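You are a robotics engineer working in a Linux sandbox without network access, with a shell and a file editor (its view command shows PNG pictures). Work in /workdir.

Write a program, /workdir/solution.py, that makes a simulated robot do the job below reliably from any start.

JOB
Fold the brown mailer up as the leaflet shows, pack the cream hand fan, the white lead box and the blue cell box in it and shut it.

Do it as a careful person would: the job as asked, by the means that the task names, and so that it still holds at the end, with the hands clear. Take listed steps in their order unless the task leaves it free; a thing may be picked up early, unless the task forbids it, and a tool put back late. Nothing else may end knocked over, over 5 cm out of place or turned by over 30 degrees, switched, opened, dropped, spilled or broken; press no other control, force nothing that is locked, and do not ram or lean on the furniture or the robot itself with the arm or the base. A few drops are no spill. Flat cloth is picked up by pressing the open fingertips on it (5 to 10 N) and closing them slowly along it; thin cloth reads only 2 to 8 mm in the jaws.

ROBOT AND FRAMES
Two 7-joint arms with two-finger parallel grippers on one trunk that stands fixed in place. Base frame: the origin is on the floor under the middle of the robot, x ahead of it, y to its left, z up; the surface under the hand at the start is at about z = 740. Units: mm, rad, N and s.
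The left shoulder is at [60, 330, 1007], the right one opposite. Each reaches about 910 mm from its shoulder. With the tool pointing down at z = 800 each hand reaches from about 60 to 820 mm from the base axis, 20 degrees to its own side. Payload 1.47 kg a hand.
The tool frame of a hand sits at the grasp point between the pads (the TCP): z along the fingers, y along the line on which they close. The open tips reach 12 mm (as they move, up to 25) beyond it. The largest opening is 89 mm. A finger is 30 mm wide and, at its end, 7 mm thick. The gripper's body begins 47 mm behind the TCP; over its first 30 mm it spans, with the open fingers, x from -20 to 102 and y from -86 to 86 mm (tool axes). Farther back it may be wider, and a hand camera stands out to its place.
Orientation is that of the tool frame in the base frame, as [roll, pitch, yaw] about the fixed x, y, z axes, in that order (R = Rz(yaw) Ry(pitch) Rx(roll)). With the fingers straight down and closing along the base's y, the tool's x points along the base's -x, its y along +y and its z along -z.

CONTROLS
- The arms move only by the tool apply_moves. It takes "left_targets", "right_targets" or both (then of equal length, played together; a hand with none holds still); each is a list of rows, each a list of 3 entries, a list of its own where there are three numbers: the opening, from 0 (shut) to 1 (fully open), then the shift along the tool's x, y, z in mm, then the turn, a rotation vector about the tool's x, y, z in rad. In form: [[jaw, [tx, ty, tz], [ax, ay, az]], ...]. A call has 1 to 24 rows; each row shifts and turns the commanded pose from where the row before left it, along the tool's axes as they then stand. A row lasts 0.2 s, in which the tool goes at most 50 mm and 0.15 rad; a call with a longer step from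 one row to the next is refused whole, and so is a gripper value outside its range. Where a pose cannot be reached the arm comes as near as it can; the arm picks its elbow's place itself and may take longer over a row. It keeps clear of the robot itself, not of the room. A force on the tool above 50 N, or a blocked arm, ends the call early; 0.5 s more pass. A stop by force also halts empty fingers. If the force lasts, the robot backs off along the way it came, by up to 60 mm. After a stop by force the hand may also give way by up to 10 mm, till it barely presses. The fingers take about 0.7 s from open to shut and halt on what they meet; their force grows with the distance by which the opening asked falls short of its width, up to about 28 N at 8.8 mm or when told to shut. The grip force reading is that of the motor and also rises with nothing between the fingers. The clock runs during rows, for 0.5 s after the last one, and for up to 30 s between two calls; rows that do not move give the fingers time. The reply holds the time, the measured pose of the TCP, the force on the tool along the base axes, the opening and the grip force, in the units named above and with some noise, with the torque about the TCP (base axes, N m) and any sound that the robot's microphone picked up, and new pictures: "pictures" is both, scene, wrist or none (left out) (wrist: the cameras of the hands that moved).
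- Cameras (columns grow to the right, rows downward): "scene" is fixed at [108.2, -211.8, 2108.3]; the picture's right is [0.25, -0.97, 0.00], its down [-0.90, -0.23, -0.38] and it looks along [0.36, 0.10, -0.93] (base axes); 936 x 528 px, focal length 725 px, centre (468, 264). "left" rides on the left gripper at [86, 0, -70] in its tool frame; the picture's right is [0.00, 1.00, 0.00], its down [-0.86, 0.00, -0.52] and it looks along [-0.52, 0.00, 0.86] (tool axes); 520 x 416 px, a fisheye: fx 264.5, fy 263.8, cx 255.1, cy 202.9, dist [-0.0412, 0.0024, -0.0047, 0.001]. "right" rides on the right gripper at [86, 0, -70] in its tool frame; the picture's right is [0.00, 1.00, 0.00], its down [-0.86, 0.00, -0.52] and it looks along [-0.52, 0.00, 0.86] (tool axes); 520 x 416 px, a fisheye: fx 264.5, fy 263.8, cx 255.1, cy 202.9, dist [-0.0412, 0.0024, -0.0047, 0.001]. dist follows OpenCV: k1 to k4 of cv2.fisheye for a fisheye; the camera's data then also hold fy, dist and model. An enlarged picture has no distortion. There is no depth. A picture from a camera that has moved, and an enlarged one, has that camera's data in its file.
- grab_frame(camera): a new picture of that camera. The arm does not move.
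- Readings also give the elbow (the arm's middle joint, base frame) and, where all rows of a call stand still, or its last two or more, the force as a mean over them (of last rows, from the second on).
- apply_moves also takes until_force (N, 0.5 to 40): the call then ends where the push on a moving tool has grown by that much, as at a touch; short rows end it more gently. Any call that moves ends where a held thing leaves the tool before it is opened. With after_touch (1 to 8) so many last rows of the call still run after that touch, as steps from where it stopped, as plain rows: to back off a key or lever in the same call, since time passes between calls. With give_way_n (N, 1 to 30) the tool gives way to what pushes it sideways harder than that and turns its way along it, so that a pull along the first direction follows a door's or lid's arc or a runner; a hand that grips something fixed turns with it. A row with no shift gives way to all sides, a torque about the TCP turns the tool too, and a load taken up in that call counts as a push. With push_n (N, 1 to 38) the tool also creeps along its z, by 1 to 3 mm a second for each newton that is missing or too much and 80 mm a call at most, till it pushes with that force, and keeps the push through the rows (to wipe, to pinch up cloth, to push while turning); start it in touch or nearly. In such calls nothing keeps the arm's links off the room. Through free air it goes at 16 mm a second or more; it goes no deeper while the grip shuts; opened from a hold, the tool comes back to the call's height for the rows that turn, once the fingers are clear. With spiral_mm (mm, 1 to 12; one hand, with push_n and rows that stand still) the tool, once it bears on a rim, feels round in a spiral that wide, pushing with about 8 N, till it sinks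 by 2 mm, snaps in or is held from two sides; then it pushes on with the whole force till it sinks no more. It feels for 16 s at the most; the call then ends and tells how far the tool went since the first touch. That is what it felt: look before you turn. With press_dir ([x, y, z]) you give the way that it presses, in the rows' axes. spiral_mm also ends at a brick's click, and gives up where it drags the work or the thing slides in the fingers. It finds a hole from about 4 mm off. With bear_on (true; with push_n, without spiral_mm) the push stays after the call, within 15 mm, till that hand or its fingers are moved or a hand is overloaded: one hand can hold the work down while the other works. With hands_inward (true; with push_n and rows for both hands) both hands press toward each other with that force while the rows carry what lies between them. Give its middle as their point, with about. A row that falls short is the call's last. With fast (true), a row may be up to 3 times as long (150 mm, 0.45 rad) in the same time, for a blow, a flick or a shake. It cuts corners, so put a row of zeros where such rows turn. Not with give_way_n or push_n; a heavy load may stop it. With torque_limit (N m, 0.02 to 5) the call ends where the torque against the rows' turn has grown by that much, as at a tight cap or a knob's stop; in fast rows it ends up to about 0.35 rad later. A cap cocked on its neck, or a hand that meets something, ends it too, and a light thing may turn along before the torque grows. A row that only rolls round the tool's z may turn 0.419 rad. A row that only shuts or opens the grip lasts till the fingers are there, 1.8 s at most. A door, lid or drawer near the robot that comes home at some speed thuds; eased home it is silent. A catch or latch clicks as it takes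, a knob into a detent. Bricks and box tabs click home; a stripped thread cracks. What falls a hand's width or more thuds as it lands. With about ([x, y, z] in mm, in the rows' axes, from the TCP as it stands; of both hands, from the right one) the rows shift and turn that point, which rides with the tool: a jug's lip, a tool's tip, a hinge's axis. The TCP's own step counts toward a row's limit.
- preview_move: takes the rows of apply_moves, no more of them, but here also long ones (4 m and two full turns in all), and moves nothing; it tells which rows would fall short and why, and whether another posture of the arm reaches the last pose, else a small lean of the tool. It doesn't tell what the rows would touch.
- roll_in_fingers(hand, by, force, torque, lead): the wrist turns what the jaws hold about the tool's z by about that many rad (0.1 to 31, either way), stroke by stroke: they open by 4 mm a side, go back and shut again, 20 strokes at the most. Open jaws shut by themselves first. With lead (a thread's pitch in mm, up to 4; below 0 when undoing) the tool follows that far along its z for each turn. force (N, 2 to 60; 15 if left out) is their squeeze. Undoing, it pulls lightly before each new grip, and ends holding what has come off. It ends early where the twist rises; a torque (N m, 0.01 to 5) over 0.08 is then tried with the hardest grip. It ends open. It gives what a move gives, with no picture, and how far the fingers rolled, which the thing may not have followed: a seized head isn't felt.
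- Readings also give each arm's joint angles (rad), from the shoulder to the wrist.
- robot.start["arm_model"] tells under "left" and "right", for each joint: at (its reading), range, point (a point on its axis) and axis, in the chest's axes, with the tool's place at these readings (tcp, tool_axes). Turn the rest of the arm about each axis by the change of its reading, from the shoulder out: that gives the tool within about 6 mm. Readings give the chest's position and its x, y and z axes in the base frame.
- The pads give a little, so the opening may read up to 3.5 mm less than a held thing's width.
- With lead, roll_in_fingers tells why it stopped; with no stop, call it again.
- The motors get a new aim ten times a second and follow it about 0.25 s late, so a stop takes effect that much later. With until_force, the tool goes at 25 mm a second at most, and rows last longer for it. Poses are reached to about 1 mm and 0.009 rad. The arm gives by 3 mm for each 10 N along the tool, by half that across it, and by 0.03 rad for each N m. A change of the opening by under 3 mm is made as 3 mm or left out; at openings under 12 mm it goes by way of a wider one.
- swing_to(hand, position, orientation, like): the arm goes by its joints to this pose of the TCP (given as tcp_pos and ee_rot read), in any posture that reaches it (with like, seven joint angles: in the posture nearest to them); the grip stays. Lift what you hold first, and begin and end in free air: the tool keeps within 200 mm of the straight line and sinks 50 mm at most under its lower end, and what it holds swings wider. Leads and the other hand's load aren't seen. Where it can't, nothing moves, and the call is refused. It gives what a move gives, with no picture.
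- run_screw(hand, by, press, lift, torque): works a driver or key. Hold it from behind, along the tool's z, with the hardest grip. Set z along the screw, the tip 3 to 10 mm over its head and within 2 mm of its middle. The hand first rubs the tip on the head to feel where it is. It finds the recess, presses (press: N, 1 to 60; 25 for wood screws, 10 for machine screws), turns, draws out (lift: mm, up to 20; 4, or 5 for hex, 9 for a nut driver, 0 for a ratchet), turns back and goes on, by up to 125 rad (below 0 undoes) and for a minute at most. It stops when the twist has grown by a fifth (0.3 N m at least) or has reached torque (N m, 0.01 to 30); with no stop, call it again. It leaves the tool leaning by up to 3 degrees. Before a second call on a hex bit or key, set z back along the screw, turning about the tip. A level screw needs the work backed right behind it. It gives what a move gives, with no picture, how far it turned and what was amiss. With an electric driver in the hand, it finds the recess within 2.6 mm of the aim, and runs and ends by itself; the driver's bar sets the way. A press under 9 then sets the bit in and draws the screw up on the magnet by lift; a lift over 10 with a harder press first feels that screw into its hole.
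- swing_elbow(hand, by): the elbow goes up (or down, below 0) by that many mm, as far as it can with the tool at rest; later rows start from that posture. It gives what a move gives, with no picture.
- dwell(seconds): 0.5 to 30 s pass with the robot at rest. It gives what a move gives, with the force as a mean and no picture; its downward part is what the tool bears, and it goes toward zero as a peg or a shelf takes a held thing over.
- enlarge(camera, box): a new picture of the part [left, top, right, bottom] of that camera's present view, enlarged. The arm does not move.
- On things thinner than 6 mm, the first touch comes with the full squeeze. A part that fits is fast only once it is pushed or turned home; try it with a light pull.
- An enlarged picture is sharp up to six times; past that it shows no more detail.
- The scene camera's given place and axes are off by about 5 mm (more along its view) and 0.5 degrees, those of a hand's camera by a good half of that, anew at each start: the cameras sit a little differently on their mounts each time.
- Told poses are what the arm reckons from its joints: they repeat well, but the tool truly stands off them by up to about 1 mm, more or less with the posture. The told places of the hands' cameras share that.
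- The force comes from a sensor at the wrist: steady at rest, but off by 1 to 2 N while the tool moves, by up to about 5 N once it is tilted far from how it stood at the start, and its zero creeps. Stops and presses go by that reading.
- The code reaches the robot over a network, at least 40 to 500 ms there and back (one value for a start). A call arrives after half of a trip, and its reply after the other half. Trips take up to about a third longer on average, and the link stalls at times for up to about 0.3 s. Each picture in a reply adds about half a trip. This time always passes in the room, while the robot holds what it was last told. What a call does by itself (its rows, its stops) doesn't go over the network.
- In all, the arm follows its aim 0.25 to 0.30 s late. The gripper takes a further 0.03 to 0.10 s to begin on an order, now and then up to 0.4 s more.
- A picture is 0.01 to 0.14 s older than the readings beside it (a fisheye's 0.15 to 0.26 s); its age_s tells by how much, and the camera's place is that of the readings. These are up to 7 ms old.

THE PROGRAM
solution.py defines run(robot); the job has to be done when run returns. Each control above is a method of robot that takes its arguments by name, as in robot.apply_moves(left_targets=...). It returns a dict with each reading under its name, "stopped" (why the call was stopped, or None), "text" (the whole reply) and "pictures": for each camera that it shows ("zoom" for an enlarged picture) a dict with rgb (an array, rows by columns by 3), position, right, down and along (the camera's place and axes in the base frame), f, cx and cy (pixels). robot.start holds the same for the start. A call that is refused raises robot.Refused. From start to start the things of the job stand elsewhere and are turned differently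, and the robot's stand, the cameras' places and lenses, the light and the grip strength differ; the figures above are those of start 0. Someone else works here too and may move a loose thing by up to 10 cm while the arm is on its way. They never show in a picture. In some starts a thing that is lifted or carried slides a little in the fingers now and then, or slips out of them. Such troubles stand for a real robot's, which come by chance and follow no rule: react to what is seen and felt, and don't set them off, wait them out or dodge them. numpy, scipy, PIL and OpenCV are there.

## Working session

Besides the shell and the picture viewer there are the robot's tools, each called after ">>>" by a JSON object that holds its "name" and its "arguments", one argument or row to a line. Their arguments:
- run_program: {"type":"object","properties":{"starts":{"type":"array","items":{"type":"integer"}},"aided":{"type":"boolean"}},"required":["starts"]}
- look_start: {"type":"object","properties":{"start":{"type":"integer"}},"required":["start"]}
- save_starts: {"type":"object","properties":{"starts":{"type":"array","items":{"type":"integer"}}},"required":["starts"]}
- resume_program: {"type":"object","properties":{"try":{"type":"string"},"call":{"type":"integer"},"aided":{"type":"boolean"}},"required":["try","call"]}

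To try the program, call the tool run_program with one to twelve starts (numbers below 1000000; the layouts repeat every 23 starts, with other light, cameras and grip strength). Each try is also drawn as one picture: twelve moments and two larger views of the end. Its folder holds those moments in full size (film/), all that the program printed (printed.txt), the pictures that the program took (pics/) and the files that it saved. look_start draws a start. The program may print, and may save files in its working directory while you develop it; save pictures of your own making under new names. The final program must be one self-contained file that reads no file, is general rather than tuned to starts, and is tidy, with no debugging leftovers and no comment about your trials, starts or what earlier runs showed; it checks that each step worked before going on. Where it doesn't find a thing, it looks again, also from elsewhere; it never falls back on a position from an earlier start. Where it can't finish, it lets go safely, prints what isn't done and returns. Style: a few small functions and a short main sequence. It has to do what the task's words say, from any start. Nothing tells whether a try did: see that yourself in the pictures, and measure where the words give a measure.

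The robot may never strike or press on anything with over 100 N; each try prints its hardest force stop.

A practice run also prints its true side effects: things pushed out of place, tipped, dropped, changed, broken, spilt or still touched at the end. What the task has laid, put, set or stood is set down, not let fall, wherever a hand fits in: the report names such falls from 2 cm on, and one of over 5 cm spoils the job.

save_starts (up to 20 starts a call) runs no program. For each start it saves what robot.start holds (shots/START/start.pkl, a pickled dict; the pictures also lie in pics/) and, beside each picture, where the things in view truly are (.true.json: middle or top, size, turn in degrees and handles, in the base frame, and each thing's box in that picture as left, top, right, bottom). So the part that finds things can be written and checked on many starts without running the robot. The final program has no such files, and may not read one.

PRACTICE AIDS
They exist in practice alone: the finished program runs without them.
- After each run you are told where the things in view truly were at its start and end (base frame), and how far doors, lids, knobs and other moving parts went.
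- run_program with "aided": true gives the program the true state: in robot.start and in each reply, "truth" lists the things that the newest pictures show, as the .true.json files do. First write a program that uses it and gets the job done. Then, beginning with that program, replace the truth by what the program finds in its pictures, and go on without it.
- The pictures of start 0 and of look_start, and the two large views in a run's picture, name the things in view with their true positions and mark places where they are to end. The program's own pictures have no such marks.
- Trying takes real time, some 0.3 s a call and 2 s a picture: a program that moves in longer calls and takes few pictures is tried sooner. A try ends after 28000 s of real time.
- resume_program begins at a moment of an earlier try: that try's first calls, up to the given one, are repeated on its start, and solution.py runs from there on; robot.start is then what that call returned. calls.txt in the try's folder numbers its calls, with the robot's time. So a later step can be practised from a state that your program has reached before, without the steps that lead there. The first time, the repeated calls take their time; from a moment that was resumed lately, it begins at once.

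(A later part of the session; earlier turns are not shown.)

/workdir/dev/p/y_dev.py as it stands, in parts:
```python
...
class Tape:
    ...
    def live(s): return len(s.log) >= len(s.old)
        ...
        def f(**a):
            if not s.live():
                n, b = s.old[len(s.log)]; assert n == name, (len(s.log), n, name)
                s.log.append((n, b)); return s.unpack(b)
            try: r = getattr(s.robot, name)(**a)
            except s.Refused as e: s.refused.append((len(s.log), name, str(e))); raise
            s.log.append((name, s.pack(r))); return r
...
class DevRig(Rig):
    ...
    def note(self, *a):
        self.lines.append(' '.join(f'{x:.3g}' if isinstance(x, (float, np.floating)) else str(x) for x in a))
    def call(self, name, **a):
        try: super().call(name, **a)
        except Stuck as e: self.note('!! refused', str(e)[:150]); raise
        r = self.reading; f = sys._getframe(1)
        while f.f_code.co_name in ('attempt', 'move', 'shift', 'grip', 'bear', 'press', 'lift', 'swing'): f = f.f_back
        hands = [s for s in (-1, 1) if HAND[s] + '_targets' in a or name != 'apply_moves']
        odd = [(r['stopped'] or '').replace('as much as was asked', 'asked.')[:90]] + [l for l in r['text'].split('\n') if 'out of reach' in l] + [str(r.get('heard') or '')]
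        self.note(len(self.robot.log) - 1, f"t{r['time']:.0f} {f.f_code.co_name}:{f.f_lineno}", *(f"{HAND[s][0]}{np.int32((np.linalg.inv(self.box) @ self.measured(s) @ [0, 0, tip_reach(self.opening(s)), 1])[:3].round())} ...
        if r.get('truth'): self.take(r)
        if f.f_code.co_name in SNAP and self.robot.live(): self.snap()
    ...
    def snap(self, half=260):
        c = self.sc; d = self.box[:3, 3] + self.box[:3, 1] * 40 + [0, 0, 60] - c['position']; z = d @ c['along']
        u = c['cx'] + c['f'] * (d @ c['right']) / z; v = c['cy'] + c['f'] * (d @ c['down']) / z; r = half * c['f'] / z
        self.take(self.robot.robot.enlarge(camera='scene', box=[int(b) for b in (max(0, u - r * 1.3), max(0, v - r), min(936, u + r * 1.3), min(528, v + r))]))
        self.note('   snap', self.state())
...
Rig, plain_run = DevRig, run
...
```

```bash
cd /workdir/dev; ./cut 057_start13 "== cream" "zzzz" 12 260; ./cut 057_start9 "== shut the lid" "zzzz" 24 200; ./lg 057 "^==|!!" 150 | grep -v -E "click|: the force on" | awk '/^==/{printf "%s; ", substr($0,4,22); next} {print "\n" $0}' | cut -c1-400
```

```text
== cream hand fan
181 t412 pick:552 l[-430  111  122] F[0 0 0] g62 !! left hand out of reach, approached as far as the arm can: row 9 (row 9: joint 6 at its end (1 is at the shoulder); short by 20.0 mm and 0.07 rad)
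182 t413 let_go:181 r[266 -76 371] F[ 0  0 -1] g89
183 t414 let_go:181 l[-429  111  134] F[0 1 0] g62 !! left hand out of reach, approached as far as the arm can: row 1 (row 1: joint 6 at its end (1 is at the shoulder); short by 7.0 mm and 0.0 rad)
== shut the lid
255 t610 shut_lid:900 l[-41 116  39] F[-2 -2  2] g0 r[  1  71 277] F[0 0 0] g56
256 t612 shut_lid:901 l[-1 91 29] F[-2 -2  2] g0
257 t617 shut_lid:902 r[ -1 -30 109] F[ 1 -4  6] g59
258 t619 shut_lid:903 r[ -1 -38  85] F[ 1 -5  6] g58
259 t621 shut_lid:904 r[  0 -56  96] F[1 1 2] g60
   moved cream hand fan [-16.7 -13.7  24. ] yaw 122 tilt 2
   moved white lead box [ 51.7 -66.2  13. ] yaw 181 tilt 0
   moved blue cell box [ 54.  -21.3  14. ] yaw 19.1 tilt 0
260 t622 shut_lid:905 r[  0 -60  73] F[1 0 3] g60
261 t623 shut_lid:907 r[  1 -60 103] F[0 0 0] g60
262 t625 shut_lid:908 r[  1 -56  86] F[0 0 0] g0
263 t627 shut_lid:909 r[  0 -55  71] F[1 0 1] g0 !! stopped in row 5 (right hand): touch
264 t629 shut_lid:910 l[-185  110  130] F[-2 -3  2] g0 r[  0 -56 138] F[0 1 0] g0
LOOK [449.5  18.5 -86.2] moved [  0.9 -12.1   0.9] miss 0.011 seen 0.99 l=90 t=95 | true d=[-0.5 -0.5 -0.8] t0 lfe=90 liw=94 llw=93 low=90 lwt=86 rbe=90 rfe=90 riw=93 rlw=94 row=90 rwt=86

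### 057_start0

4 t12 raise_elbow:167 l[-192   20  311] F[0 0 0] g89 r[193  19 312] F[0 0 0] g89 !! right hand out of reach, approached as far as the arm can: row 1

5 t13 raise_elbow:167 l[-192   21  312] F[0 0 0] g89 r[193  20 312] F[0 0 0] g89 !! left hand out of reach, approached as far as the arm can: row 1

8 t21 raise_elbow:167 l[-275   41  201] F[1 1 1] g89 r[277  39 201] F[0 0 0] g89 !! right hand out of reach, approached as far as the arm can: row 1

9 t22 raise_elbow:167 l[-275   41  201] F[0 0 1] g89 r[277  39 201] F[0 0 0] g89 !! left hand out of reach, approached as far as the arm can: row 1

12 t27 raise_elbow:167 l[-244  -45  310] F[0 1 1] g89 r[244 -47 311] F[0 0 0] g89 !! right hand out of reach, approached as far as the arm can: row 1

13 t28 raise_elbow:167 l[-244  -45  310] F[0 1 1] g89 r[244 -47 311] F[0 0 0] g89 !! left hand out of reach, approached as far as the arm can: row 1

26 t61 raise_elbow:167 l[-242  -41  301] F[0 1 0] g43 r[244 -46 311] F[0 0 0] g89 !! right hand out of reach, approached as far as the arm can: row 1

27 t62 raise_elbow:167 l[-242  -40  302] F[0 1 0] g43 r[244 -46 311] F[0 0 0] g89 !! left hand out of reach, approached as far as the arm can: row 1
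raise the front wall; 
43 t95 raise_elbow:167 l[-243  -45  310] F[0 1 0] g89 r[243 -46 310] F[0 0 0] g89 !! right hand out of reach, approached as far as the arm can: row 1

44 t96 raise_elbow:167 l[-243  -45  310] F[0 0 0] g89 r[244 -46 310] F[0 0 0] g89 !! left hand out of reach, approached as far as the arm can: row 1
raise the back wall; 
74 t167 raise_elbow:167 l[-241  -39  301] F[0 1 0] g0 r[239 -40 300] F[0 0 0] g0 !! right hand out of reach, approached as far as the arm can: row 1

75 t168 raise_elbow:167 l[-241  -39  301] F[0 1 0] g0 r[239 -40 300] F[0 0 0] g0 !! left hand out of reach, approached as far as the arm can: row 1
turn the right ears in; 
93 t210 raise_elbow:167 l[-240  -40  300] F[0 1 0] g0 r[239 -39 301] F[0 0 0] g0 !! right hand out of reach, approached as far as the arm can: row 1

94 t211 raise_elbow:167 l[-240  -40  300] F[0 1 0] g0 r[239 -39 301] F[0 0 0] g0 !! left hand out of reach, approached as far as the arm can: row 1
turn the left ears in; 
112 t253 raise_elbow:167 l[-240  -39  301] F[0 1 1] g0 r[239 -39 300] F[0 0 0] g0 !! right hand out of reach, approached as far as the arm can: row 1

113 t254 raise_elbow:167 l[-240  -39  301] F[0 1 0] g0 r[239 -39 300] F[0 0 0] g0 !! left hand out of reach, approached as far as the arm can: row 1
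fold the right side; 
132 t299 raise_elbow:167 l[-240  -39  301] F[0 1 1] g50 r[239 -42 300] F[0 0 0] g0 !! right hand out of reach, approached as far as the arm can: row 1

133 t300 raise_elbow:167 l[-240  -39  301] F[0 1 0] g50 r[239 -42 300] F[0 0 0] g0 !! left hand out of reach, approached as far as the arm can: row 1
fold the left side; 
155 t350 raise_elbow:167 l[-239  -39  301] F[0 1 1] g0 r[240 -41 302] F[0 0 0] g50 !! right hand out of reach, approached as far as the arm can: row 1

156 t352 raise_elbow:167 l[-239  -39  300] F[0 1 0] g0 r[240 -41 302] F[1 0 0] g50 !! left hand out of reach, approached as far as the arm can: row 1
cream hand fan; white lead box; blue cell box; 
193 t444 raise_elbow:167 l[-241  -41  300] F[0 1 1] g43 r[240 -40 299] F[0 0 0] g29 !! right hand out of reach, approached as far as the arm can: row 

194 t445 raise_elbow:167 l[-241  -41  300] F[0 1 0] g43 r[241 -40 300] F[0 0 0] g29 !! left hand out of reach, approached as far as the arm can: row 1
bend the wings in; 
206 t474 raise_elbow:167 l[-240  -41  299] F[0 1 1] g24 r[240 -40 299] F[0 0 0] g24 !! right hand out of reach, approached as far as the arm can: row 

207 t475 raise_elbow:167 l[-240  -41  299] F[0 1 1] g24 r[240 -40 299] F[1 0 0] g24 !! left hand out of reach, approached as far as the arm can: row 1
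bend the tuck flap in; 
221 t510 raise_elbow:167 l[-241  -43  303] F[0 1 0] g64 r[241 -40 299] F[1 0 0] g0 !! right hand out of reach, approached as far as the arm can: row 1

222 t510 raise_elbow:167 l[-241  -43  303] F[0 1 0] g64 r[241 -40 300] F[0 0 0] g0 !! left hand out of reach, approached as far as the arm can: row 1
shut the lid; 
236 t541 raise_elbow:167 l[-240  -41  299] F[0 1 0] g0 r[241 -40 298] F[1 0 0] g0 !! right hand out of reach, approached as far as the arm can: row 1

237 t542 raise_elbow:167 l[-241  -41  300] F[0 1 0] g0 r[241 -40 299] F[1 0 0] g0 !! left hand out of reach, approached as far as the arm can: row 1

### 057_start10

4 t13 raise_elbow:167 l[-192   20  312] F[0 0 0] g89 r[191  20 312] F[0 0 0] g89 !! right hand out of reach, approached as far as the arm can: row 1

5 t15 raise_elbow:167 l[-192   21  312] F[ 0  0 -1] g89 r[191  20 312] F[0 0 0] g89 !! left hand out of reach, approached as far as the arm can: row 1

8 t22 raise_elbow:167 l[-275   41  201] F[ 0  0 -2] g89 r[274  40 201] F[0 0 0] g89 !! right hand out of reach, approached as far as the arm can: row 

9 t23 raise_elbow:167 l[-275   41  201] F[ 0  0 -2] g89 r[275  41 201] F[0 0 0] g89 !! left hand out of reach, approached as far as the arm can: row 1

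12 t28 raise_elbow:167 l[-244  -45  310] F[ 1 -1  0] g89 r[243 -46 309] F[0 0 0] g89 !! right hand out of reach, approached as far as the arm can: row

13 t29 raise_elbow:167 l[-244  -45  310] F[ 1  0 -1] g89 r[242 -46 310] F[0 0 0] g89 !! left hand out of reach, approached as far as the arm can: row 

39 t80 raise_elbow:167 l[-244  -46  310] F[1 0 0] g89 r[239 -41 299] F[0 0 0] g29 !! right hand out of reach, approached as far as the arm can: row 1

40 t82 raise_elbow:167 l[-244  -46  310] F[ 1 -1  0] g89 r[239 -41 299] F[0 0 0] g29 !! left hand out of reach, approached as far as the arm can: row 
raise the front wall; 
51 t105 raise_elbow:167 l[-244  -46  310] F[ 1 -1  0] g89 r[242 -46 310] F[0 0 0] g89 !! right hand out of reach, approached as far as the arm can: ro

52 t106 raise_elbow:167 l[-244  -46  310] F[ 1 -1  0] g89 r[242 -46 310] F[0 0 0] g89 !! left hand out of reach, approached as far as the arm can: row

62 t120 raise_elbow:167 l[-244  -46  310] F[ 1 -1  0] g89 r[242 -44 313] F[0 0 0] g89 !! right hand out of reach, approached as far as the arm can: ro

63 t122 raise_elbow:167 l[-244  -46  310] F[ 1 -1  0] g89 r[242 -44 313] F[0 0 0] g89 !! left hand out of reach, approached as far as the arm can: row

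79 t154 raise_elbow:167 l[-241  -44  311] F[ 1 -1  0] g89 r[244 -45 310] F[0 0 0] g89 !! right hand out of reach, approached as far as the arm can: ro

80 t155 raise_elbow:167 l[-242  -44  311] F[ 1 -1  0] g89 r[244 -45 310] F[0 0 0] g89 !! left hand out of reach, approached as far as the arm can: row
raise the back wall; 
110 t223 raise_elbow:167 l[-239  -39  300] F[ 1 -1  0] g0 r[239 -40 301] F[0 0 0] g0 !! right hand out of reach, approached as far as the arm can: row

111 t224 raise_elbow:167 l[-240  -39  300] F[ 1 -1 -1] g0 r[239 -41 301] F[0 0 0] g0 !! left hand out of reach, approached as far as the arm can: row 

121 t243 raise_elbow:167 l[-240  -38  301] F[ 1 -1  0] g50 r[243 -45 311] F[0 0 0] g89 !! right hand out of reach, approached as far as the arm can: r

122 t244 raise_elbow:167 l[-240  -38  301] F[ 1 -1  0] g50 r[243 -45 311] F[0 0 0] g89 !! left hand out of reach, approached as far as the arm can: ro
turn the right ears in; 
140 t283 raise_elbow:167 l[-239  -40  301] F[ 1 -1 -1] g0 r[240 -40 301] F[0 0 0] g0 !! right hand out of reach, approached as far as the arm can: row

141 t284 raise_elbow:167 l[-239  -40  301] F[ 1  0 -1] g0 r[240 -40 301] F[0 0 0] g0 !! left hand out of reach, approached as far as the arm can: row 
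turn the left ears in; 
159 t326 raise_elbow:167 l[-239  -39  301] F[ 1 -1 -1] g0 r[240 -40 301] F[0 0 0] g0 !! right hand out of reach, approached as far as the arm can: row

160 t327 raise_elbow:167 l[-239  -39  302] F[ 1 -1  0] g0 r[240 -40 301] F[0 0 0] g0 !! left hand out of reach, approached as far as the arm can: row 
fold the right side; 
179 t370 raise_elbow:167 l[-240  -40  300] F[ 1  0 -1] g50 r[239 -39 301] F[0 1 0] g0 !! right hand out of reach, approached as far as the arm can: ro

180 t371 raise_elbow:167 l[-240  -40  300] F[ 1 -1 -1] g50 r[239 -39 301] F[0 1 0] g0 !! left hand out of reach, approached as far as the arm can: row
fold the left side; 
202 t416 raise_elbow:167 l[-241  -39  299] F[ 1  0 -1] g0 r[239 -39 301] F[0 1 0] g50 !! right hand out of reach, approached as far as the arm can: ro

203 t417 raise_elbow:167 l[-241  -39  299] F[ 1  0 -1] g0 r[239 -39 301] F[0 0 0] g50 !! left hand out of reach, approached as far as the arm can: row
cream hand fan; white lead box; blue cell box; 
239 t504 raise_elbow:167 l[-241  -41  300] F[1 0 0] g43 r[239 -39 300] F[0 0 0] g29 !! right hand out of reach, approached as far as the arm can: row 

240 t505 raise_elbow:167 l[-241  -41  300] F[ 1  0 -1] g43 r[239 -39 300] F[0 1 0] g29 !! left hand out of reach, approached as far as the arm can: ro
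bend the wings in; 
252 t534 raise_elbow:167 l[-240  -42  299] F[0 0 0] g24 r[238 -39 300] F[0 0 0] g24 !! right hand out of reach, approached as far as the arm can: row 

253 t535 raise_elbow:167 l[-240  -42  299] F[1 0 0] g24 r[238 -39 300] F[0 0 0] g24 !! left hand out of reach, approached as far as the arm can: row 1
bend the tuck flap in; 
267 t568 raise_elbow:167 l[-242  -44  303] F[1 0 0] g64 r[239 -40 299] F[0 1 0] g0 !! right hand out of reach, approached as far as the arm can: row 1

268 t570 raise_elbow:167 l[-242  -44  303] F[1 0 0] g64 r[239 -40 300] F[0 1 0] g0 !! left hand out of reach, approached as far as the arm can: row 1
shut the lid; 
282 t598 raise_elbow:167 l[-241  -42  300] F[ 0  0 -1] g0 r[239 -40 299] F[-1  1  0] g0 !! right hand out of reach, approached as far as the arm can: 

283 t600 raise_elbow:167 l[-241  -41  299] F[ 1  0 -1] g0 r[239 -40 299] F[-1  1  0] g0 !! left hand out of reach, approached as far as the arm can: r

### 057_start13

4 t14 raise_elbow:167 l[-192   20  312] F[0 0 0] g89 r[191  20 312] F[0 0 0] g89 !! right hand out of reach, approached as far as the arm can: row 1

5 t16 raise_elbow:167 l[-192   20  312] F[0 0 0] g89 r[191  20 312] F[0 0 0] g89 !! left hand out of reach, approached as far as the arm can: row 1

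8 t23 raise_elbow:167 l[-275   40  202] F[ 1 -1  0] g89 r[274  40 201] F[0 0 0] g89 !! right hand out of reach, approached as far as the arm can: row 

9 t24 raise_elbow:167 l[-275   40  202] F[ 1 -1  0] g89 r[274  40 201] F[0 0 0] g89 !! left hand out of reach, approached as far as the arm can: row 1

12 t29 raise_elbow:167 l[-244  -46  310] F[1 0 0] g89 r[243 -45 311] F[0 0 0] g89 !! right hand out of reach, approached as far as the arm can: row 1

13 t31 raise_elbow:167 l[-243  -45  310] F[1 0 0] g89 r[243 -45 311] F[0 0 0] g89 !! left hand out of reach, approached as far as the arm can: row 1

35 t82 raise_elbow:167 l[-240  -42  301] F[1 0 0] g43 r[239 -40 299] F[0 0 0] g29 !! right hand out of reach, approached as far as the arm can: row 1

36 t83 raise_elbow:167 l[-240  -41  301] F[1 0 0] g43 r[239 -40 299] F[ 0 -1  0] g29 !! left hand out of reach, approached as far as the arm can: row 
raise the front wall; 
46 t102 raise_elbow:167 l[-243  -46  310] F[1 0 0] g89 r[243 -46 310] F[ 0 -1  0] g89 !! right hand out of reach, approached as far as the arm can: ro

47 t103 raise_elbow:167 l[-243  -46  310] F[1 0 0] g89 r[243 -46 310] F[ 0 -1  0] g89 !! left hand out of reach, approached as far as the arm can: row

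63 t136 raise_elbow:167 l[-243  -45  310] F[1 0 0] g89 r[245 -44 309] F[ 0 -1 -1] g89 !! right hand out of reach, approached as far as the arm can: ro

64 t137 raise_elbow:167 l[-243  -45  310] F[1 0 0] g89 r[245 -44 309] F[ 0 -1  0] g89 !! left hand out of reach, approached as far as the arm can: row
raise the back wall; 
94 t208 raise_elbow:167 l[-240  -39  301] F[1 0 0] g0 r[240 -38 300] F[0 0 0] g0 !! right hand out of reach, approached as far as the arm can: row 1

95 t210 raise_elbow:167 l[-240  -39  300] F[1 0 0] g0 r[240 -38 300] F[ 0 -1  0] g0 !! left hand out of reach, approached as far as the arm can: row 1
turn the right ears in; 
113 t253 raise_elbow:167 l[-239  -38  301] F[1 0 0] g0 r[241 -39 300] F[ 0 -1  0] g0 !! right hand out of reach, approached as far as the arm can: row

114 t254 raise_elbow:167 l[-239  -38  301] F[1 0 0] g0 r[241 -39 300] F[0 0 0] g0 !! left hand out of reach, approached as far as the arm can: row 1
turn the left ears in; 
132 t296 raise_elbow:167 l[-240  -37  301] F[1 0 0] g0 r[239 -40 300] F[0 0 0] g0 !! right hand out of reach, approached as far as the arm can: row 1

133 t298 raise_elbow:167 l[-240  -38  301] F[1 0 0] g0 r[239 -40 300] F[0 0 0] g0 !! left hand out of reach, approached as far as the arm can: row 1
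fold the right side; 
152 t343 raise_elbow:167 l[-240  -40  301] F[1 0 0] g50 r[240 -40 299] F[ 0 -1 -1] g0 !! right hand out of reach, approached as far as the arm can: ro

153 t345 raise_elbow:167 l[-240  -40  301] F[1 0 0] g50 r[240 -40 299] F[ 0 -1  0] g0 !! left hand out of reach, approached as far as the arm can: row
fold the left side; 
175 t397 raise_elbow:167 l[-239  -39  300] F[1 0 0] g0 r[240 -40 302] F[ 0  0 -1] g50 !! right hand out of reach, approached as far as the arm can: ro

176 t398 raise_elbow:167 l[-239  -40  301] F[1 0 0] g0 r[240 -40 303] F[ 0  0 -1] g50 !! left hand out of reach, approached as far as the arm can: row
cream hand fan; 
181 t412 pick:552 l[-430  111  122] F[0 0 0] g62 !! left hand out of reach, approached as far as the arm can: row 9 (row 9: joint 6 at its end (1 is a

183 t414 let_go:181 l[-429  111  134] F[0 1 0] g62 !! left hand out of reach, approached as far as the arm can: row 1 (row 1: joint 6 at its end (1 is

### 057_start3

4 t14 raise_elbow:167 l[-191   20  312] F[0 0 0] g89 r[192  20 313] F[0 0 0] g89 !! right hand out of reach, approached as far as the arm can: row 1

5 t16 raise_elbow:167 l[-192   20  311] F[0 0 0] g89 r[191  21 313] F[0 0 0] g89 !! left hand out of reach, approached as far as the arm can: row 1

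8 t24 raise_elbow:167 l[-275   40  201] F[0 0 0] g89 r[275  40 201] F[0 0 0] g89 !! right hand out of reach, approached as far as the arm can: row 1

9 t25 raise_elbow:167 l[-275   40  201] F[0 0 0] g89 r[275  40 201] F[0 0 0] g89 !! left hand out of reach, approached as far as the arm can: row 1

12 t32 raise_elbow:167 l[-243  -46  310] F[0 0 0] g89 r[243 -45 311] F[0 0 0] g89 !! right hand out of reach, approached as far as the arm can: row 1

13 t33 raise_elbow:167 l[-243  -46  310] F[0 0 0] g89 r[243 -45 311] F[0 0 0] g89 !! left hand out of reach, approached as far as the arm can: row 1

44 t104 raise_elbow:167 l[-240  -40  301] F[0 0 0] g43 r[240 -41 299] F[0 0 0] g29 !! right hand out of reach, approached as far as the arm can: row 1

45 t105 raise_elbow:167 l[-240  -40  301] F[0 0 0] g43 r[240 -41 299] F[0 0 0] g29 !! left hand out of reach, approached as far as the arm can: row 1
raise the front wall; 
55 t127 raise_elbow:167 l[-243  -46  311] F[0 0 0] g89 r[242 -44 311] F[0 0 0] g89 !! right hand out of reach, approached as far as the arm can: row 1

56 t128 raise_elbow:167 l[-243  -46  311] F[0 0 0] g89 r[242 -44 311] F[0 0 0] g89 !! left hand out of reach, approached as far as the arm can: row 1

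72 t164 raise_elbow:167 l[-244  -46  310] F[1 0 0] g89 r[243 -44 310] F[0 0 0] g89 !! right hand out of reach, approached as far as the arm can: row 1

73 t165 raise_elbow:167 l[-243  -46  310] F[0 0 0] g89 r[244 -45 311] F[1 0 0] g89 !! left hand out of reach, approached as far as the arm can: row 1
raise the back wall; 
103 t240 raise_elbow:167 l[-240  -40  300] F[0 0 0] g0 r[239 -40 301] F[1 0 0] g0 !! right hand out of reach, approached as far as the arm can: row 1

104 t242 raise_elbow:167 l[-240  -40  300] F[0 0 0] g0 r[238 -40 300] F[1 0 0] g0 !! left hand out of reach, approached as far as the arm can: row 1
turn the right ears in; 
122 t288 raise_elbow:167 l[-240  -38  301] F[0 0 1] g0 r[239 -40 301] F[1 0 0] g0 !! right hand out of reach, approached as far as the arm can: row 1

123 t289 raise_elbow:167 l[-240  -38  301] F[0 0 0] g0 r[239 -40 301] F[1 0 0] g0 !! left hand out of reach, approached as far as the arm can: row 1
turn the left ears in; 
141 t338 raise_elbow:167 l[-240  -39  301] F[0 0 1] g0 r[240 -39 299] F[1 0 0] g0 !! right hand out of reach, approached as far as the arm can: row 1

142 t339 raise_elbow:167 l[-240  -39  301] F[0 0 0] g0 r[240 -39 299] F[1 0 0] g0 !! left hand out of reach, approached as far as the arm can: row 1
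fold the right side; 
161 t386 raise_elbow:167 l[-240  -41  301] F[0 0 0] g50 r[239 -41 299] F[1 0 0] g0 !! right hand out of reach, approached as far as the arm can: row 1

162 t387 raise_elbow:167 l[-240  -41  301] F[0 0 0] g50 r[239 -41 300] F[1 0 0] g0 !! left hand out of reach, approached as far as the arm can: row 1
fold the left side; 
184 t440 raise_elbow:167 l[-240  -41  300] F[0 0 0] g0 r[241 -41 301] F[1 0 0] g50 !! right hand out of reach, approached as far as the arm can: row 1

185 t442 raise_elbow:167 l[-240  -41  300] F[0 0 0] g0 r[241 -41 301] F[1 0 0] g50 !! left hand out of reach, approached as far as the arm can: row 1
cream hand fan; white lead box; blue cell box; 
221 t542 raise_elbow:167 l[-240  -41  300] F[0 0 0] g43 r[240 -40 299] F[0 0 0] g29 !! right hand out of reach, approached as far as the arm can: row 

222 t544 raise_elbow:167 l[-239  -41  300] F[0 0 0] g43 r[240 -40 299] F[1 0 0] g29 !! left hand out of reach, approached as far as the arm can: row 1
bend the wings in; 
234 t575 raise_elbow:167 l[-239  -42  298] F[0 0 0] g24 r[240 -41 298] F[0 0 0] g24 !! right hand out of reach, approached as far as the arm can: row 

235 t576 raise_elbow:167 l[-240  -41  298] F[0 0 0] g24 r[240 -41 299] F[0 0 0] g24 !! left hand out of reach, approached as far as the arm can: row 1
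bend the tuck flap in; 
249 t613 raise_elbow:167 l[-241  -43  303] F[0 0 0] g64 r[240 -41 299] F[0 0 0] g0 !! right hand out of reach, approached as far as the arm can: row 1

250 t614 raise_elbow:167 l[-241  -43  303] F[0 0 0] g64 r[240 -41 299] F[0 0 0] g0 !! left hand out of reach, approached as far as the arm can: row 1
shut the lid; 
264 t648 raise_elbow:167 l[-240  -40  298] F[0 0 0] g0 r[241 -41 299] F[0 0 1] g0 !! right hand out of reach, approached as far as the arm can: row 1

265 t649 raise_elbow:167 l[-240  -40  298] F[0 0 0] g0 r[241 -41 299] F[0 0 1] g0 !! left hand out of reach, approached as far as the arm can: row 1

### 057_start6

4 t14 raise_elbow:167 l[-192   20  312] F[0 0 0] g89 r[191  20 312] F[0 0 0] g89 !! right hand out of reach, approached as far as the arm can: row 1

5 t15 raise_elbow:167 l[-191   20  312] F[0 0 0] g89 r[190  20 312] F[0 0 0] g89 !! left hand out of reach, approached as far as the arm can: row 1

8 t22 raise_elbow:167 l[-275   40  201] F[0 0 0] g89 r[273  40 202] F[0 0 0] g89 !! right hand out of reach, approached as far as the arm can: row 1

9 t23 raise_elbow:167 l[-275   40  201] F[0 0 0] g89 r[274  40 201] F[-1  0  0] g89 !! left hand out of reach, approached as far as the arm can: row 1

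12 t28 raise_elbow:167 l[-243  -46  310] F[0 0 0] g89 r[242 -45 310] F[-2  0  0] g89 !! right hand out of reach, approached as far as the arm can: row

13 t29 raise_elbow:167 l[-244  -46  310] F[0 0 0] g89 r[242 -45 310] F[-2  0  0] g89 !! left hand out of reach, approached as far as the arm can: row 

35 t74 raise_elbow:167 l[-241  -40  300] F[0 0 0] g43 r[240 -40 300] F[-2  0  0] g29 !! right hand out of reach, approached as far as the arm can: row

36 t75 raise_elbow:167 l[-241  -41  300] F[0 0 0] g43 r[240 -40 300] F[-2  0  0] g29 !! left hand out of reach, approached as far as the arm can: row 
raise the front wall; 
52 t107 raise_elbow:167 l[-242  -45  311] F[0 0 0] g88 r[244 -45 310] F[-2  0  0] g89 !! right hand out of reach, approached as far as the arm can: ro

53 t108 raise_elbow:167 l[-242  -45  311] F[0 0 0] g88 r[244 -45 310] F[-2  0  0] g89 !! left hand out of reach, approached as far as the arm can: row
raise the back wall; 
83 t173 raise_elbow:167 l[-241  -40  300] F[0 0 0] g0 r[240 -39 300] F[-2  0  0] g0 !! right hand out of reach, approached as far as the arm can: row 

84 t174 raise_elbow:167 l[-241  -39  300] F[0 0 0] g0 r[240 -39 300] F[-2  0  0] g0 !! left hand out of reach, approached as far as the arm can: row 1
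turn the right ears in; 
102 t216 raise_elbow:167 l[-239  -39  300] F[ 0 -1  0] g0 r[241 -39 301] F[-2  0  0] g0 !! right hand out of reach, approached as far as the arm can: 

103 t218 raise_elbow:167 l[-239  -39  301] F[0 0 1] g0 r[241 -39 301] F[-2  0  0] g0 !! left hand out of reach, approached as far as the arm can: row 
turn the left ears in; 
121 t259 raise_elbow:167 l[-241  -39  301] F[0 0 0] g0 r[240 -39 299] F[-2  0  0] g0 !! right hand out of reach, approached as far as the arm can: row

122 t261 raise_elbow:167 l[-240  -39  301] F[0 0 1] g0 r[240 -39 299] F[-2  0  0] g0 !! left hand out of reach, approached as far as the arm can: row 
fold the right side; 
141 t303 raise_elbow:167 l[-239  -40  301] F[ 0 -1  1] g50 r[240 -39 300] F[-2  0  0] g0 !! right hand out of reach, approached as far as the arm can:

142 t304 raise_elbow:167 l[-239  -40  301] F[0 0 1] g50 r[240 -39 300] F[-2  0 -1] g0 !! left hand out of reach, approached as far as the arm can: row
fold the right side; 
161 t348 raise_elbow:167 l[-241  -40  302] F[0 0 1] g50 r[240 -39 300] F[-2  0  0] g0 !! right hand out of reach, approached as far as the arm can: ro

162 t349 raise_elbow:167 l[-241  -40  302] F[0 0 0] g50 r[240 -39 300] F[-2  0  0] g0 !! left hand out of reach, approached as far as the arm can: row
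fold the right side; 
181 t391 raise_elbow:167 l[-240  -41  302] F[0 0 1] g50 r[238 -39 299] F[-2  0  0] g0 !! right hand out of reach, approached as far as the arm can: ro

182 t393 raise_elbow:167 l[-240  -41  303] F[0 0 1] g50 r[238 -39 300] F[-2  0  0] g0 !! left hand out of reach, approached as far as the arm can: row

### 057_start9

4 t16 raise_elbow:167 l[-192   20  312] F[0 0 0] g89 r[193  21 311] F[0 0 0] g89 !! right hand out of reach, approached as far as the arm can: row 1

5 t17 raise_elbow:167 l[-192   20  312] F[0 0 0] g89 r[193  21 311] F[0 0 0] g89 !! left hand out of reach, approached as far as the arm can: row 1

8 t26 raise_elbow:167 l[-275   40  202] F[ 0 -1  1] g89 r[276  40 201] F[0 0 0] g89 !! right hand out of reach, approached as far as the arm can: row 

9 t27 raise_elbow:167 l[-275   40  202] F[-1  0  1] g89 r[276  40 201] F[0 0 0] g89 !! left hand out of reach, approached as far as the arm can: row 1

12 t33 raise_elbow:167 l[-243  -46  311] F[-1  2  1] g89 r[244 -45 310] F[ 0 -1  0] g89 !! right hand out of reach, approached as far as the arm can: 

13 t34 raise_elbow:167 l[-243  -46  311] F[-1  2  2] g89 r[244 -46 310] F[ 0 -1  0] g89 !! left hand out of reach, approached as far as the arm can: r

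35 t90 raise_elbow:167 l[-244  -46  311] F[-1  1  1] g89 r[240 -42 299] F[ 1 -1  0] g29 !! right hand out of reach, approached as far as the arm can: 

36 t91 raise_elbow:167 l[-243  -46  311] F[-1  1  1] g89 r[240 -42 299] F[0 0 1] g29 !! left hand out of reach, approached as far as the arm can: row 
raise the front wall; 
47 t115 raise_elbow:167 l[-243  -46  312] F[-1  2  1] g89 r[243 -44 311] F[ 0 -1  1] g89 !! right hand out of reach, approached as far as the arm can:

48 t116 raise_elbow:167 l[-243  -46  312] F[-1  2  1] g89 r[243 -44 311] F[ 0 -1  1] g89 !! left hand out of reach, approached as far as the arm can: 

58 t134 raise_elbow:167 l[-243  -46  312] F[-1  2  1] g89 r[244 -46 310] F[ 1 -1  1] g89 !! right hand out of reach, approached as far as the arm can:

59 t136 raise_elbow:167 l[-243  -45  312] F[-1  2  1] g89 r[244 -46 310] F[1 0 0] g89 !! left hand out of reach, approached as far as the arm can: row

75 t170 raise_elbow:167 l[-243  -45  310] F[-1  1  1] g89 r[243 -44 311] F[0 0 1] g89 !! right hand out of reach, approached as far as the arm can: ro

76 t171 raise_elbow:167 l[-243  -45  310] F[-1  1  1] g89 r[242 -44 311] F[0 0 1] g89 !! left hand out of reach, approached as far as the arm can: row
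raise the back wall; 
106 t245 raise_elbow:167 l[-240  -40  300] F[-1  1  1] g0 r[238 -40 301] F[1 0 1] g0 !! right hand out of reach, approached as far as the arm can: row

107 t246 raise_elbow:167 l[-240  -40  299] F[-1  1  1] g0 r[238 -40 301] F[ 0 -1  1] g0 !! left hand out of reach, approached as far as the arm can: r
turn the right ears in; 
125 t290 raise_elbow:167 l[-239  -39  300] F[-1  1  2] g0 r[239 -40 302] F[0 0 1] g0 !! right hand out of reach, approached as far as the arm can: row

126 t291 raise_elbow:167 l[-239  -39  300] F[-1  1  2] g0 r[239 -40 302] F[0 0 1] g0 !! left hand out of reach, approached as far as the arm can: row 
turn the left ears in; 
144 t334 raise_elbow:167 l[-239  -38  301] F[-2  1  2] g0 r[240 -39 300] F[0 0 1] g0 !! right hand out of reach, approached as far as the arm can: row

145 t336 raise_elbow:167 l[-239  -38  301] F[-1  1  2] g0 r[240 -39 300] F[0 0 1] g0 !! left hand out of reach, approached as far as the arm can: row 
fold the right side; 
164 t383 raise_elbow:167 l[-242  -41  301] F[-2  1  1] g50 r[239 -39 300] F[0 0 1] g0 !! right hand out of reach, approached as far as the arm can: ro

165 t384 raise_elbow:167 l[-241  -41  301] F[-2  1  2] g50 r[239 -39 300] F[0 0 1] g0 !! left hand out of reach, approached as far as the arm can: row
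fold the left side; 
187 t433 raise_elbow:167 l[-241  -41  300] F[-2  1  2] g0 r[239 -41 301] F[0 0 1] g50 !! right hand out of reach, approached as far as the arm can: ro

188 t435 raise_elbow:167 l[-241  -40  300] F[-3  1  1] g0 r[239 -41 301] F[0 0 1] g50 !! left hand out of reach, approached as far as the arm can: row
cream hand fan; white lead box; blue cell box; 
224 t531 raise_elbow:167 l[-240  -40  301] F[-1  1  2] g44 r[240 -41 298] F[0 0 1] g29 !! right hand out of reach, approached as far as the arm can: r

225 t533 raise_elbow:167 l[-240  -41  300] F[-1  1  2] g44 r[240 -41 298] F[1 0 1] g29 !! left hand out of reach, approached as far as the arm can: ro
bend the wings in; 
237 t563 raise_elbow:167 l[-239  -40  299] F[-1  1  2] g24 r[240 -41 298] F[0 0 1] g24 !! right hand out of reach, approached as far as the arm can: r

238 t565 raise_elbow:167 l[-239  -40  299] F[-1  1  2] g24 r[240 -41 298] F[0 0 1] g24 !! left hand out of reach, approached as far as the arm can: ro
bend the tuck flap in; 
252 t602 raise_elbow:167 l[-240  -42  304] F[-2  1  2] g64 r[240 -41 298] F[ 0 -1  0] g0 !! right hand out of reach, approached as far as the arm can:

253 t603 raise_elbow:167 l[-240  -42  304] F[-2  1  2] g64 r[240 -41 298] F[1 0 1] g0 !! left hand out of reach, approached as far as the arm can: row
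shut the lid; 
267 t635 raise_elbow:167 l[-240  -40  299] F[-1  1  2] g0 r[240 -40 300] F[0 0 1] g0 !! right hand out of reach, approached as far as the arm can: row

268 t636 raise_elbow:167 l[-240  -40  299] F[-1  1  2] g0 r[240 -40 300] F[0 0 1] g0 !! left hand out of reach, approached as far as the arm can: row 
```

```bash
cd /workdir/dev; python3 - <<'E'
s=open('p/y_dev.py').read()
s=s.replace("        self.note(len(self.robot.log) - 1, f\"t{","        if f.f_code.co_name != 'raise_elbow': self.note(len(self.robot.log) - 1, f\"t{")
open('p/y_dev.py','w').write(s)
E
sed -i '/raise_elbow/d' /workdir/runs/05*/log.txt; cat jn.py | head -20; python3 jn.py 057_start13 "seat_tabs|pick|let_go" | tail -6 | cut -c1-200
cat > p/z_exp.py <<'E'
def job(rig):
    plain = Rig.move
    def move(self, paths, gaps=None, **o):
        if not self.robot.live() or len(paths) > 1 or not isinstance(list(paths.values())[0], list) or len(list(paths.values())[0]) != 16: return plain(self, paths, gaps, **o)
        (s, p), = paths.items()
        for i in range(0, 16, 2):
            plain(self, {s: p[i:i + 2]}, gaps, **o); self.snap(170)
        raise SystemExit
    Rig.move = move
    try: old_job(rig)
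    except SystemExit: pass
E
sed -i '1i old_job = job' p/z_exp.py; cp /workdir/runs/057_start6/solution.py /tmp/chk.py; ./rp 057_start6 132
```

```text
import pickle,zlib,sys,glob,re,numpy as np
np.set_printoptions(precision=1,suppress=True,linewidth=200,floatmode='fixed',sign=' ')
d=glob.glob(f'/workdir/runs/{sys.argv[1]}')[0]; L=pickle.load(open(d+'/tape.pkl','rb')); pat=sys.argv[2]; last=None
for l in open(d+'/log.txt'):
    m=re.match(r'(\d+) t\d+ (\S+)',l)
    if m and re.search(pat,m[2]):
        r=pickle.loads(zlib.decompress(L[int(m[1])][1]))
        if 'left_elbow' in r: print(m[1],m[2][:22].ljust(22),*(f"{np.array(r[h+'_joint angles'])} {np.int32(r[h+'_elbow'])}" for h in ('left','right')))
178 seat_tabs:843          [-0.0  0.8  0.8  1.5  2.5 -1.1 -0.7] [  297   293  1183] [ 2.8  0.7 -2.8  2.5  0.7  0.9 -0.3] [ -72 -266 1266]
179 seat_tabs:844          [ 0.0  0.8  0.8  1.5  2.5 -1.1 -0.6] [  298   293  1181] [ 2.8  0.7 -2.8  2.5  0.7  0.9 -0.3] [ -72 -266 1266]
180 seat_tabs:845          [-0.2  0.7  0.9  1.5  2.6 -1.2 -0.8] [  272   333  1214] [ 2.8  0.7 -2.8  2.5  0.7  0.9 -0.3] [ -72 -266 1266]
181 pick:552               [-0.4  1.3  1.1  0.5  2.1 -1.6 -2.6] [  343   388  1071] [ 2.8  0.7 -2.8  2.5  0.7  0.9 -0.3] [ -72 -266 1266]
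182 let_go:181             [-0.4  1.3  1.1  0.5  2.2 -1.6 -2.6] [  344   386  1072] [ 2.5  0.8 -2.8  2.4  0.7  1.2 -0.4] [ -82 -208 1237]
183 let_go:181             [-0.3  1.3  1.1  0.4  2.1 -1.7 -2.6] [  346   378  1071] [ 2.5  0.8 -2.8  2.4  0.7  1.2 -0.4] [ -82 -208 1237]
REPLAY = ('057_start6', 132)
```

>>> {"name": "resume_program", "arguments": {
  "try": "057_start6",
  "call": 132,
  "aided": true
}}

```text
start 6: the program ran to its end; ended at 310 s after 16 calls; force stops 0; side effects: mailer front is still touched; mailer right inner is still touched; picture: runs/058_start6/film.png
truly, at the start (base frame, mm): brown mailer middle [530.0, -21.0, 741.0], turned -84.0 degrees; cream hand fan middle [668.0, 297.0, 761.0], turned -102.0 degrees; brown mailer inside top [534.0, -20.0, 743.0], turned -84.0 degrees; white lead box middle [662.0, -371.0, 750.0], turned 111.0 degrees; blue cell box middle [692.0, -220.0, 751.0], turned -122.0 degrees; brown mailer left front ear middle [407.0, 118.0, 741.0], turned to -0.0 degrees (shut 90.0, open 0.0); brown mailer left outer wall middle [515.0, 131.0, 741.0], turned to 0.0 degrees (shut 90.0, open 0.0); brown mailer left wall top middle [511.0, 168.0, 741.0], turned to 0.0 degrees (shut 90.0, open 0.0); brown mailer left inner wall middle [508.0, 205.0, 741.0], turned to 0.0 degrees (shut 90.0, open 0.0); brown mailer front wall middle [420.0, -32.0, 741.0], turned to 0.0 degrees (shut 90.0, open 0.0); brown mailer left back ear middle [624.0, 139.0, 741.0], turned to 0.0 degrees (shut 90.0, open 0.0); brown mailer back wall middle [640.0, -10.0, 741.0], turned to -0.0 degrees (shut 90.0, open 0.0); brown mailer right front ear middle [436.0, -181.0, 741.0], turned to -0.0 degrees (shut 90.0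, open 0.0); brown mailer right outer wall middle [545.0, -172.0, 741.0], turned to 0.0 degrees (shut 90.0, open 0.0); brown mailer right wall top middle [549.0, -210.0, 741.0], turned to 0.0 degrees (shut 90.0, open 0.0); brown mailer right inner wall middle [552.0, -246.0, 741.0], turned to 0.0 degrees (shut 90.0, open 0.0)
truly, at the end (base frame, mm): brown mailer middle [501.0, 5.0, 741.0], turned -88.0 degrees; cream hand fan middle [628.0, 426.0, 761.0], turned -102.0 degrees; brown mailer inside top [505.0, 5.0, 743.0], turned -88.0 degrees; white lead box middle [662.0, -371.0, 750.0], turned 111.0 degrees; blue cell box middle [571.0, -361.0, 751.0], turned -122.0 degrees; brown mailer right inner wall middle [504.0, -92.0, 787.0], turned to 107.8 degrees (shut 90.0, open 0.0); brown mailer front wall middle [425.0, 2.0, 775.0], turned to 89.9 degrees (shut 90.0, open 0.0); brown mailer right outer wall middle [505.0, -114.0, 776.0], turned to 89.2 degrees (shut 90.0, open 0.0); brown mailer right front ear middle [463.0, -112.0, 774.0], turned to 89.6 degrees (shut 90.0, open 0.0); brown mailer right wall top middle [505.0, -112.0, 812.0], turned to 39.0 degrees (shut 90.0, open 0.0); brown mailer right back ear middle [552.0, -109.0, 779.0], turned to 89.4 degrees (shut 90.0, open 0.0); brown mailer left front ear middle [456.0, 124.0, 774.0], turned to 80.1 degrees (shut 90.0, open 0.0); brown mailer back wall middle [583.0, 7.0, 775.0], turned to 80.9 degrees (shut 90.0, open 0.0); brown mailer left outer wall middle [497.0, 157.0, 742.0], turned to 0.7 degrees (shut 90.0, open 0.0); brown mailer left back ear middle [545.0, 126.0, 779.0], turned to 82.2 degrees (shut 90.0, open 0.0); brown mailer lid middle [600.0, 8.0, 883.0], turned to 0.0 degrees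 (shut 90.0, open 0.0)
truly, parts that move: brown mailer left front ear turns from 90 (shut) to 0 (open) degrees: -0 at the start, -18.8 to 157.3 on the way, 80.1 at the end; brown mailer left outer wall turns from 90 (shut) to 0 (open) degrees: 0 at the start, -0.1 to 6.9 on the way, 0.7 at the end; brown mailer left wall top turns from 90 (shut) to 0 (open) degrees: 0 at the start, 0 to 2.9 on the way, 1.5 at the end; brown mailer left inner wall turns from 90 (shut) to 0 (open) degrees: 0 at the start, 0 to 2.5 on the way, 1.5 at the end; brown mailer front wall turns from 90 (shut) to 0 (open) degrees: 0 at the start, 0 to 143.8 on the way, 89.9 at the end; brown mailer left back ear turns from 90 (shut) to 0 (open) degrees: 0 at the start, -73.9 to 158 on the way, 82.2 at the end; brown mailer back wall turns from 90 (shut) to 0 (open) degrees: -0 at the start, -0 to 160.9 on the way, 80.9 at the end; brown mailer right front ear turns from 90 (shut) to 0 (open) degrees: -0 at the start, -18.8 to 157.7 on the way, 89.6 at the end
['== fold the right side'] 71s real
```

```bash
cd /workdir/dev; tail -17 ../runs/058_start6/log.txt | cut -c1-150; cat sheet.py | head -20; ls ../runs/058_start6/pics | tail -9
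```

```text
132 t284 fold_side:830 r[134 -10 111] F[ 0  0 -1] g0
133 t303 fold_side:832 r[112 -10 114] F[2 0 0] g0
   snap d=[1.7 1.2 0.5] t0 fw=90 lbe=82 lfe=80 rbe=91 rfe=90 riw=12 rlw=8 row=90 rwt=14
134 t304 fold_side:832 r[ 95 -11 107] F[ 2 -1  0] g0
   snap d=[1.7 1.2 0.5] t0 fw=90 lbe=82 lfe=80 rbe=93 rfe=90 riw=14 rlw=8 row=90 rwt=32
135 t305 fold_side:832 r[ 80 -10  94] F[0 0 1] g0
   snap d=[1.7 1.2 0.5] t0 fw=90 lbe=82 lfe=80 rbe=96 rfe=90 riw=13 rlw=8 row=90 rwt=52
136 t306 fold_side:832 r[ 74 -10  79] F[ 3 -1  5] g0
   snap d=[1.7 1.2 0.5] t0 bw=79 fw=90 lfe=80 rbe=96 rfe=90 riw=31 rlw=8 row=90 rwt=54
137 t307 fold_side:832 r[71 -9 68] F[1 0 6] g0
   snap d=[1.7 1.2 0.5] t0 bw=79 fw=90 lfe=80 rbe=94 rfe=90 riw=61 rlw=8 row=90 rwt=44
138 t308 fold_side:832 r[68 -9 55] F[-1  1  7] g0
   snap d=[1.7 1.2 0.5] t0 bw=79 fw=90 lbe=82 lfe=80 rbe=92 rfe=90 riw=84 row=90 rwt=38
139 t309 fold_side:832 r[68 -8 41] F[-4  0 14] g0
   snap d=[1.7 1.2 0.5] t0 bw=80 fw=90 lbe=82 lfe=80 rbe=90 rfe=90 riw=98 row=89 rwt=37
140 t310 fold_side:832 r[66 -7 20] F[-10   1  18] g0
   snap d=[1.7 1.2 0.5] t0 bw=81 fw=90 lbe=82 lfe=80 rbe=89 rfe=90 riw=108 row=89 rwt=39
import sys, glob, cv2, numpy as np
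d, pat, cols, w = sys.argv[1], sys.argv[2], int(sys.argv[3]), int(sys.argv[4])
fs = sorted(glob.glob(f'/workdir/runs/{d}_*/{pat}'))
if len(sys.argv) > 5: a, b = map(int, sys.argv[5].split(':')); fs = fs[a:b]
ims = []
for f in fs:
    im = cv2.imread(f); im = cv2.resize(im, (w, int(w * im.shape[0] / im.shape[1])), interpolation=cv2.INTER_AREA)
    cv2.putText(im, f.split('/')[-1][:-4], (4, 16), 0, 0.55, (0, 255, 255), 1); ims.append(im)
h = max(i.shape[0] for i in ims); rows = (len(ims) + cols - 1) // cols
S = np.zeros((rows * h, cols * w, 3), np.uint8)
for k, im in enumerate(ims): S[k // cols * h:k // cols * h + im.shape[0], k % cols * w:k % cols * w + w] = im
cv2.imwrite('/workdir/dev/sheet.png', S); print(len(ims), S.shape)
174_zoom.png
176_zoom.json
176_zoom.png
178_zoom.json
178_zoom.png
180_zoom.json
180_zoom.png
182_zoom.json
182_zoom.png
```

```bash
cd /workdir/dev; python3 sheet.py 058 "pics/*zoom.png" 3 400 1:7
```

```text
6 (450, 1200, 3)
```

View /workdir/dev/sheet.png

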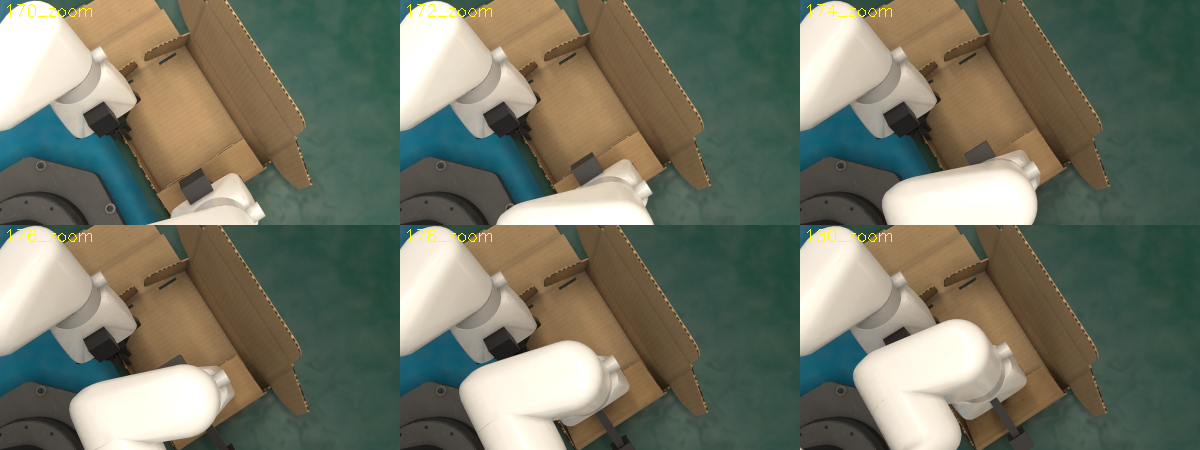

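```bash
cd /workdir/runs; for d in 05[3467]_*; do a=$(awk '/== raise the back/{f=1} /== (lock|fold) the right/{f=0} f&&/^LOOK/{for(i=1;i<=NF;i++) if($i~/^(b|bw|f)=/) printf "%s ", $i; printf "| "}' $d/log.txt); [ -n "$a" ] && echo "$d $a"; done | cut -c1-170; cd ../dev; ./cut 057_start6 "turn the left ears" "fold the right" 22 130
```

```text
053_start1 f=67 b=100 | f=47 | f=47 | f=49 | f=49 | f=47 | f=47 | 
053_start15 f=67 b=101 | f=65 b=87 | f=68 b=83 | 
053_start8 f=67 b=102 | f=66 b=88 | f=69 b=83 | 
054_start1 f=64 b=103 | f=71 b=97 | f=65 b=88 | f=66 b=83 | 
054_start2 f=67 b=101 | f=64 b=89 | f=67 b=83 | 
054_start3 f=67 b=101 | f=65 b=88 | f=67 b=82 | 
054_start4 f=65 b=102 | f=65 b=90 | f=66 b=83 | 
054_start7 f=68 b=-21 | f=69 b=31 | f=70 b=27 | f=70 b=29 | 
056_start13 f=90 b=1 | f=68 b=102 | f=67 b=88 | f=69 b=82 | 
056_start4 f=90 b=1 | f=65 b=102 | f=64 b=88 | f=66 b=84 | 
056_start7 f=89 b=1 | f=66 b=101 | f=66 b=88 | f=66 b=83 | 
056_start9 f=90 b=0 | f=66 b=103 | f=63 b=88 | f=66 b=84 | 
057_start0 f=90 b=0 | f=68 b=101 | f=67 b=89 | f=69 b=82 | 
057_start10 f=90 b=2 | f=66 b=102 | f=89 b=93 bw=89 | f=72 b=93 | f=65 b=88 | f=67 b=85 | 
057_start13 f=90 b=2 | f=67 b=102 | f=65 b=88 | f=70 b=81 | 
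057_start3 f=89 b=3 | f=67 b=102 | f=64 b=88 | f=68 b=83 | 
057_start6 f=90 b=3 | f=65 b=102 | f=66 b=88 | f=69 b=81 | 
057_start9 f=92 b=1 | f=66 b=102 | f=62 b=89 | f=67 b=86 | 
== turn the left ears in
105 t225 fold_ears:800 l[-193  162   76] F[0 0 1] g0 r[ 66 -10  44] F[0 0 0] g0
106 t227 fold_ears:802 r[66 15  7] F[ 0  0 -1] g0
107 t228 fold_ears:802 r[65 16  2] F[ 4 -7 18] g0
108 t230 fold_ears:802 r[65 16  2] F[ 1 -3 17] g0
109 t231 fold_ears:803 l[-114  163   76] F[0 0 0] g0
110 t233 fold_ears:805 l[-113  133   85] F[0 0 1] g0
111 t234 fold_ears:806 l[-114  133   36] F[0 0 0] g0
112 t239 fold_ears:807 l[-68  60  41] F[ 0 -1  1] g0
113 t241 fold_ears:808 l[-205   40  112] F[0 0 1] g0
114 t243 fold_ears:805 l[-142 -130   82] F[0 0 0] g0
115 t244 fold_ears:806 l[-141 -129   12] F[0 0 1] g0
116 t249 fold_ears:807 l[-70 -61  39] F[0 0 1] g0
117 t251 fold_ears:808 l[-204  -52  113] F[ 0 -1  0] g0
118 t253 fold_ears:809 r[107 -37  92] F[0 0 0] g0
LOOK [499.7   6.7 -88.5] moved [-0.1 -0.2  0.1] miss 0.012 seen 0.98 l=-5 f=69 b=81 lfe=77 lbe=77 | true d=[ 1.7 -1.8  0.5] t0 lbe
== fold the right side
```

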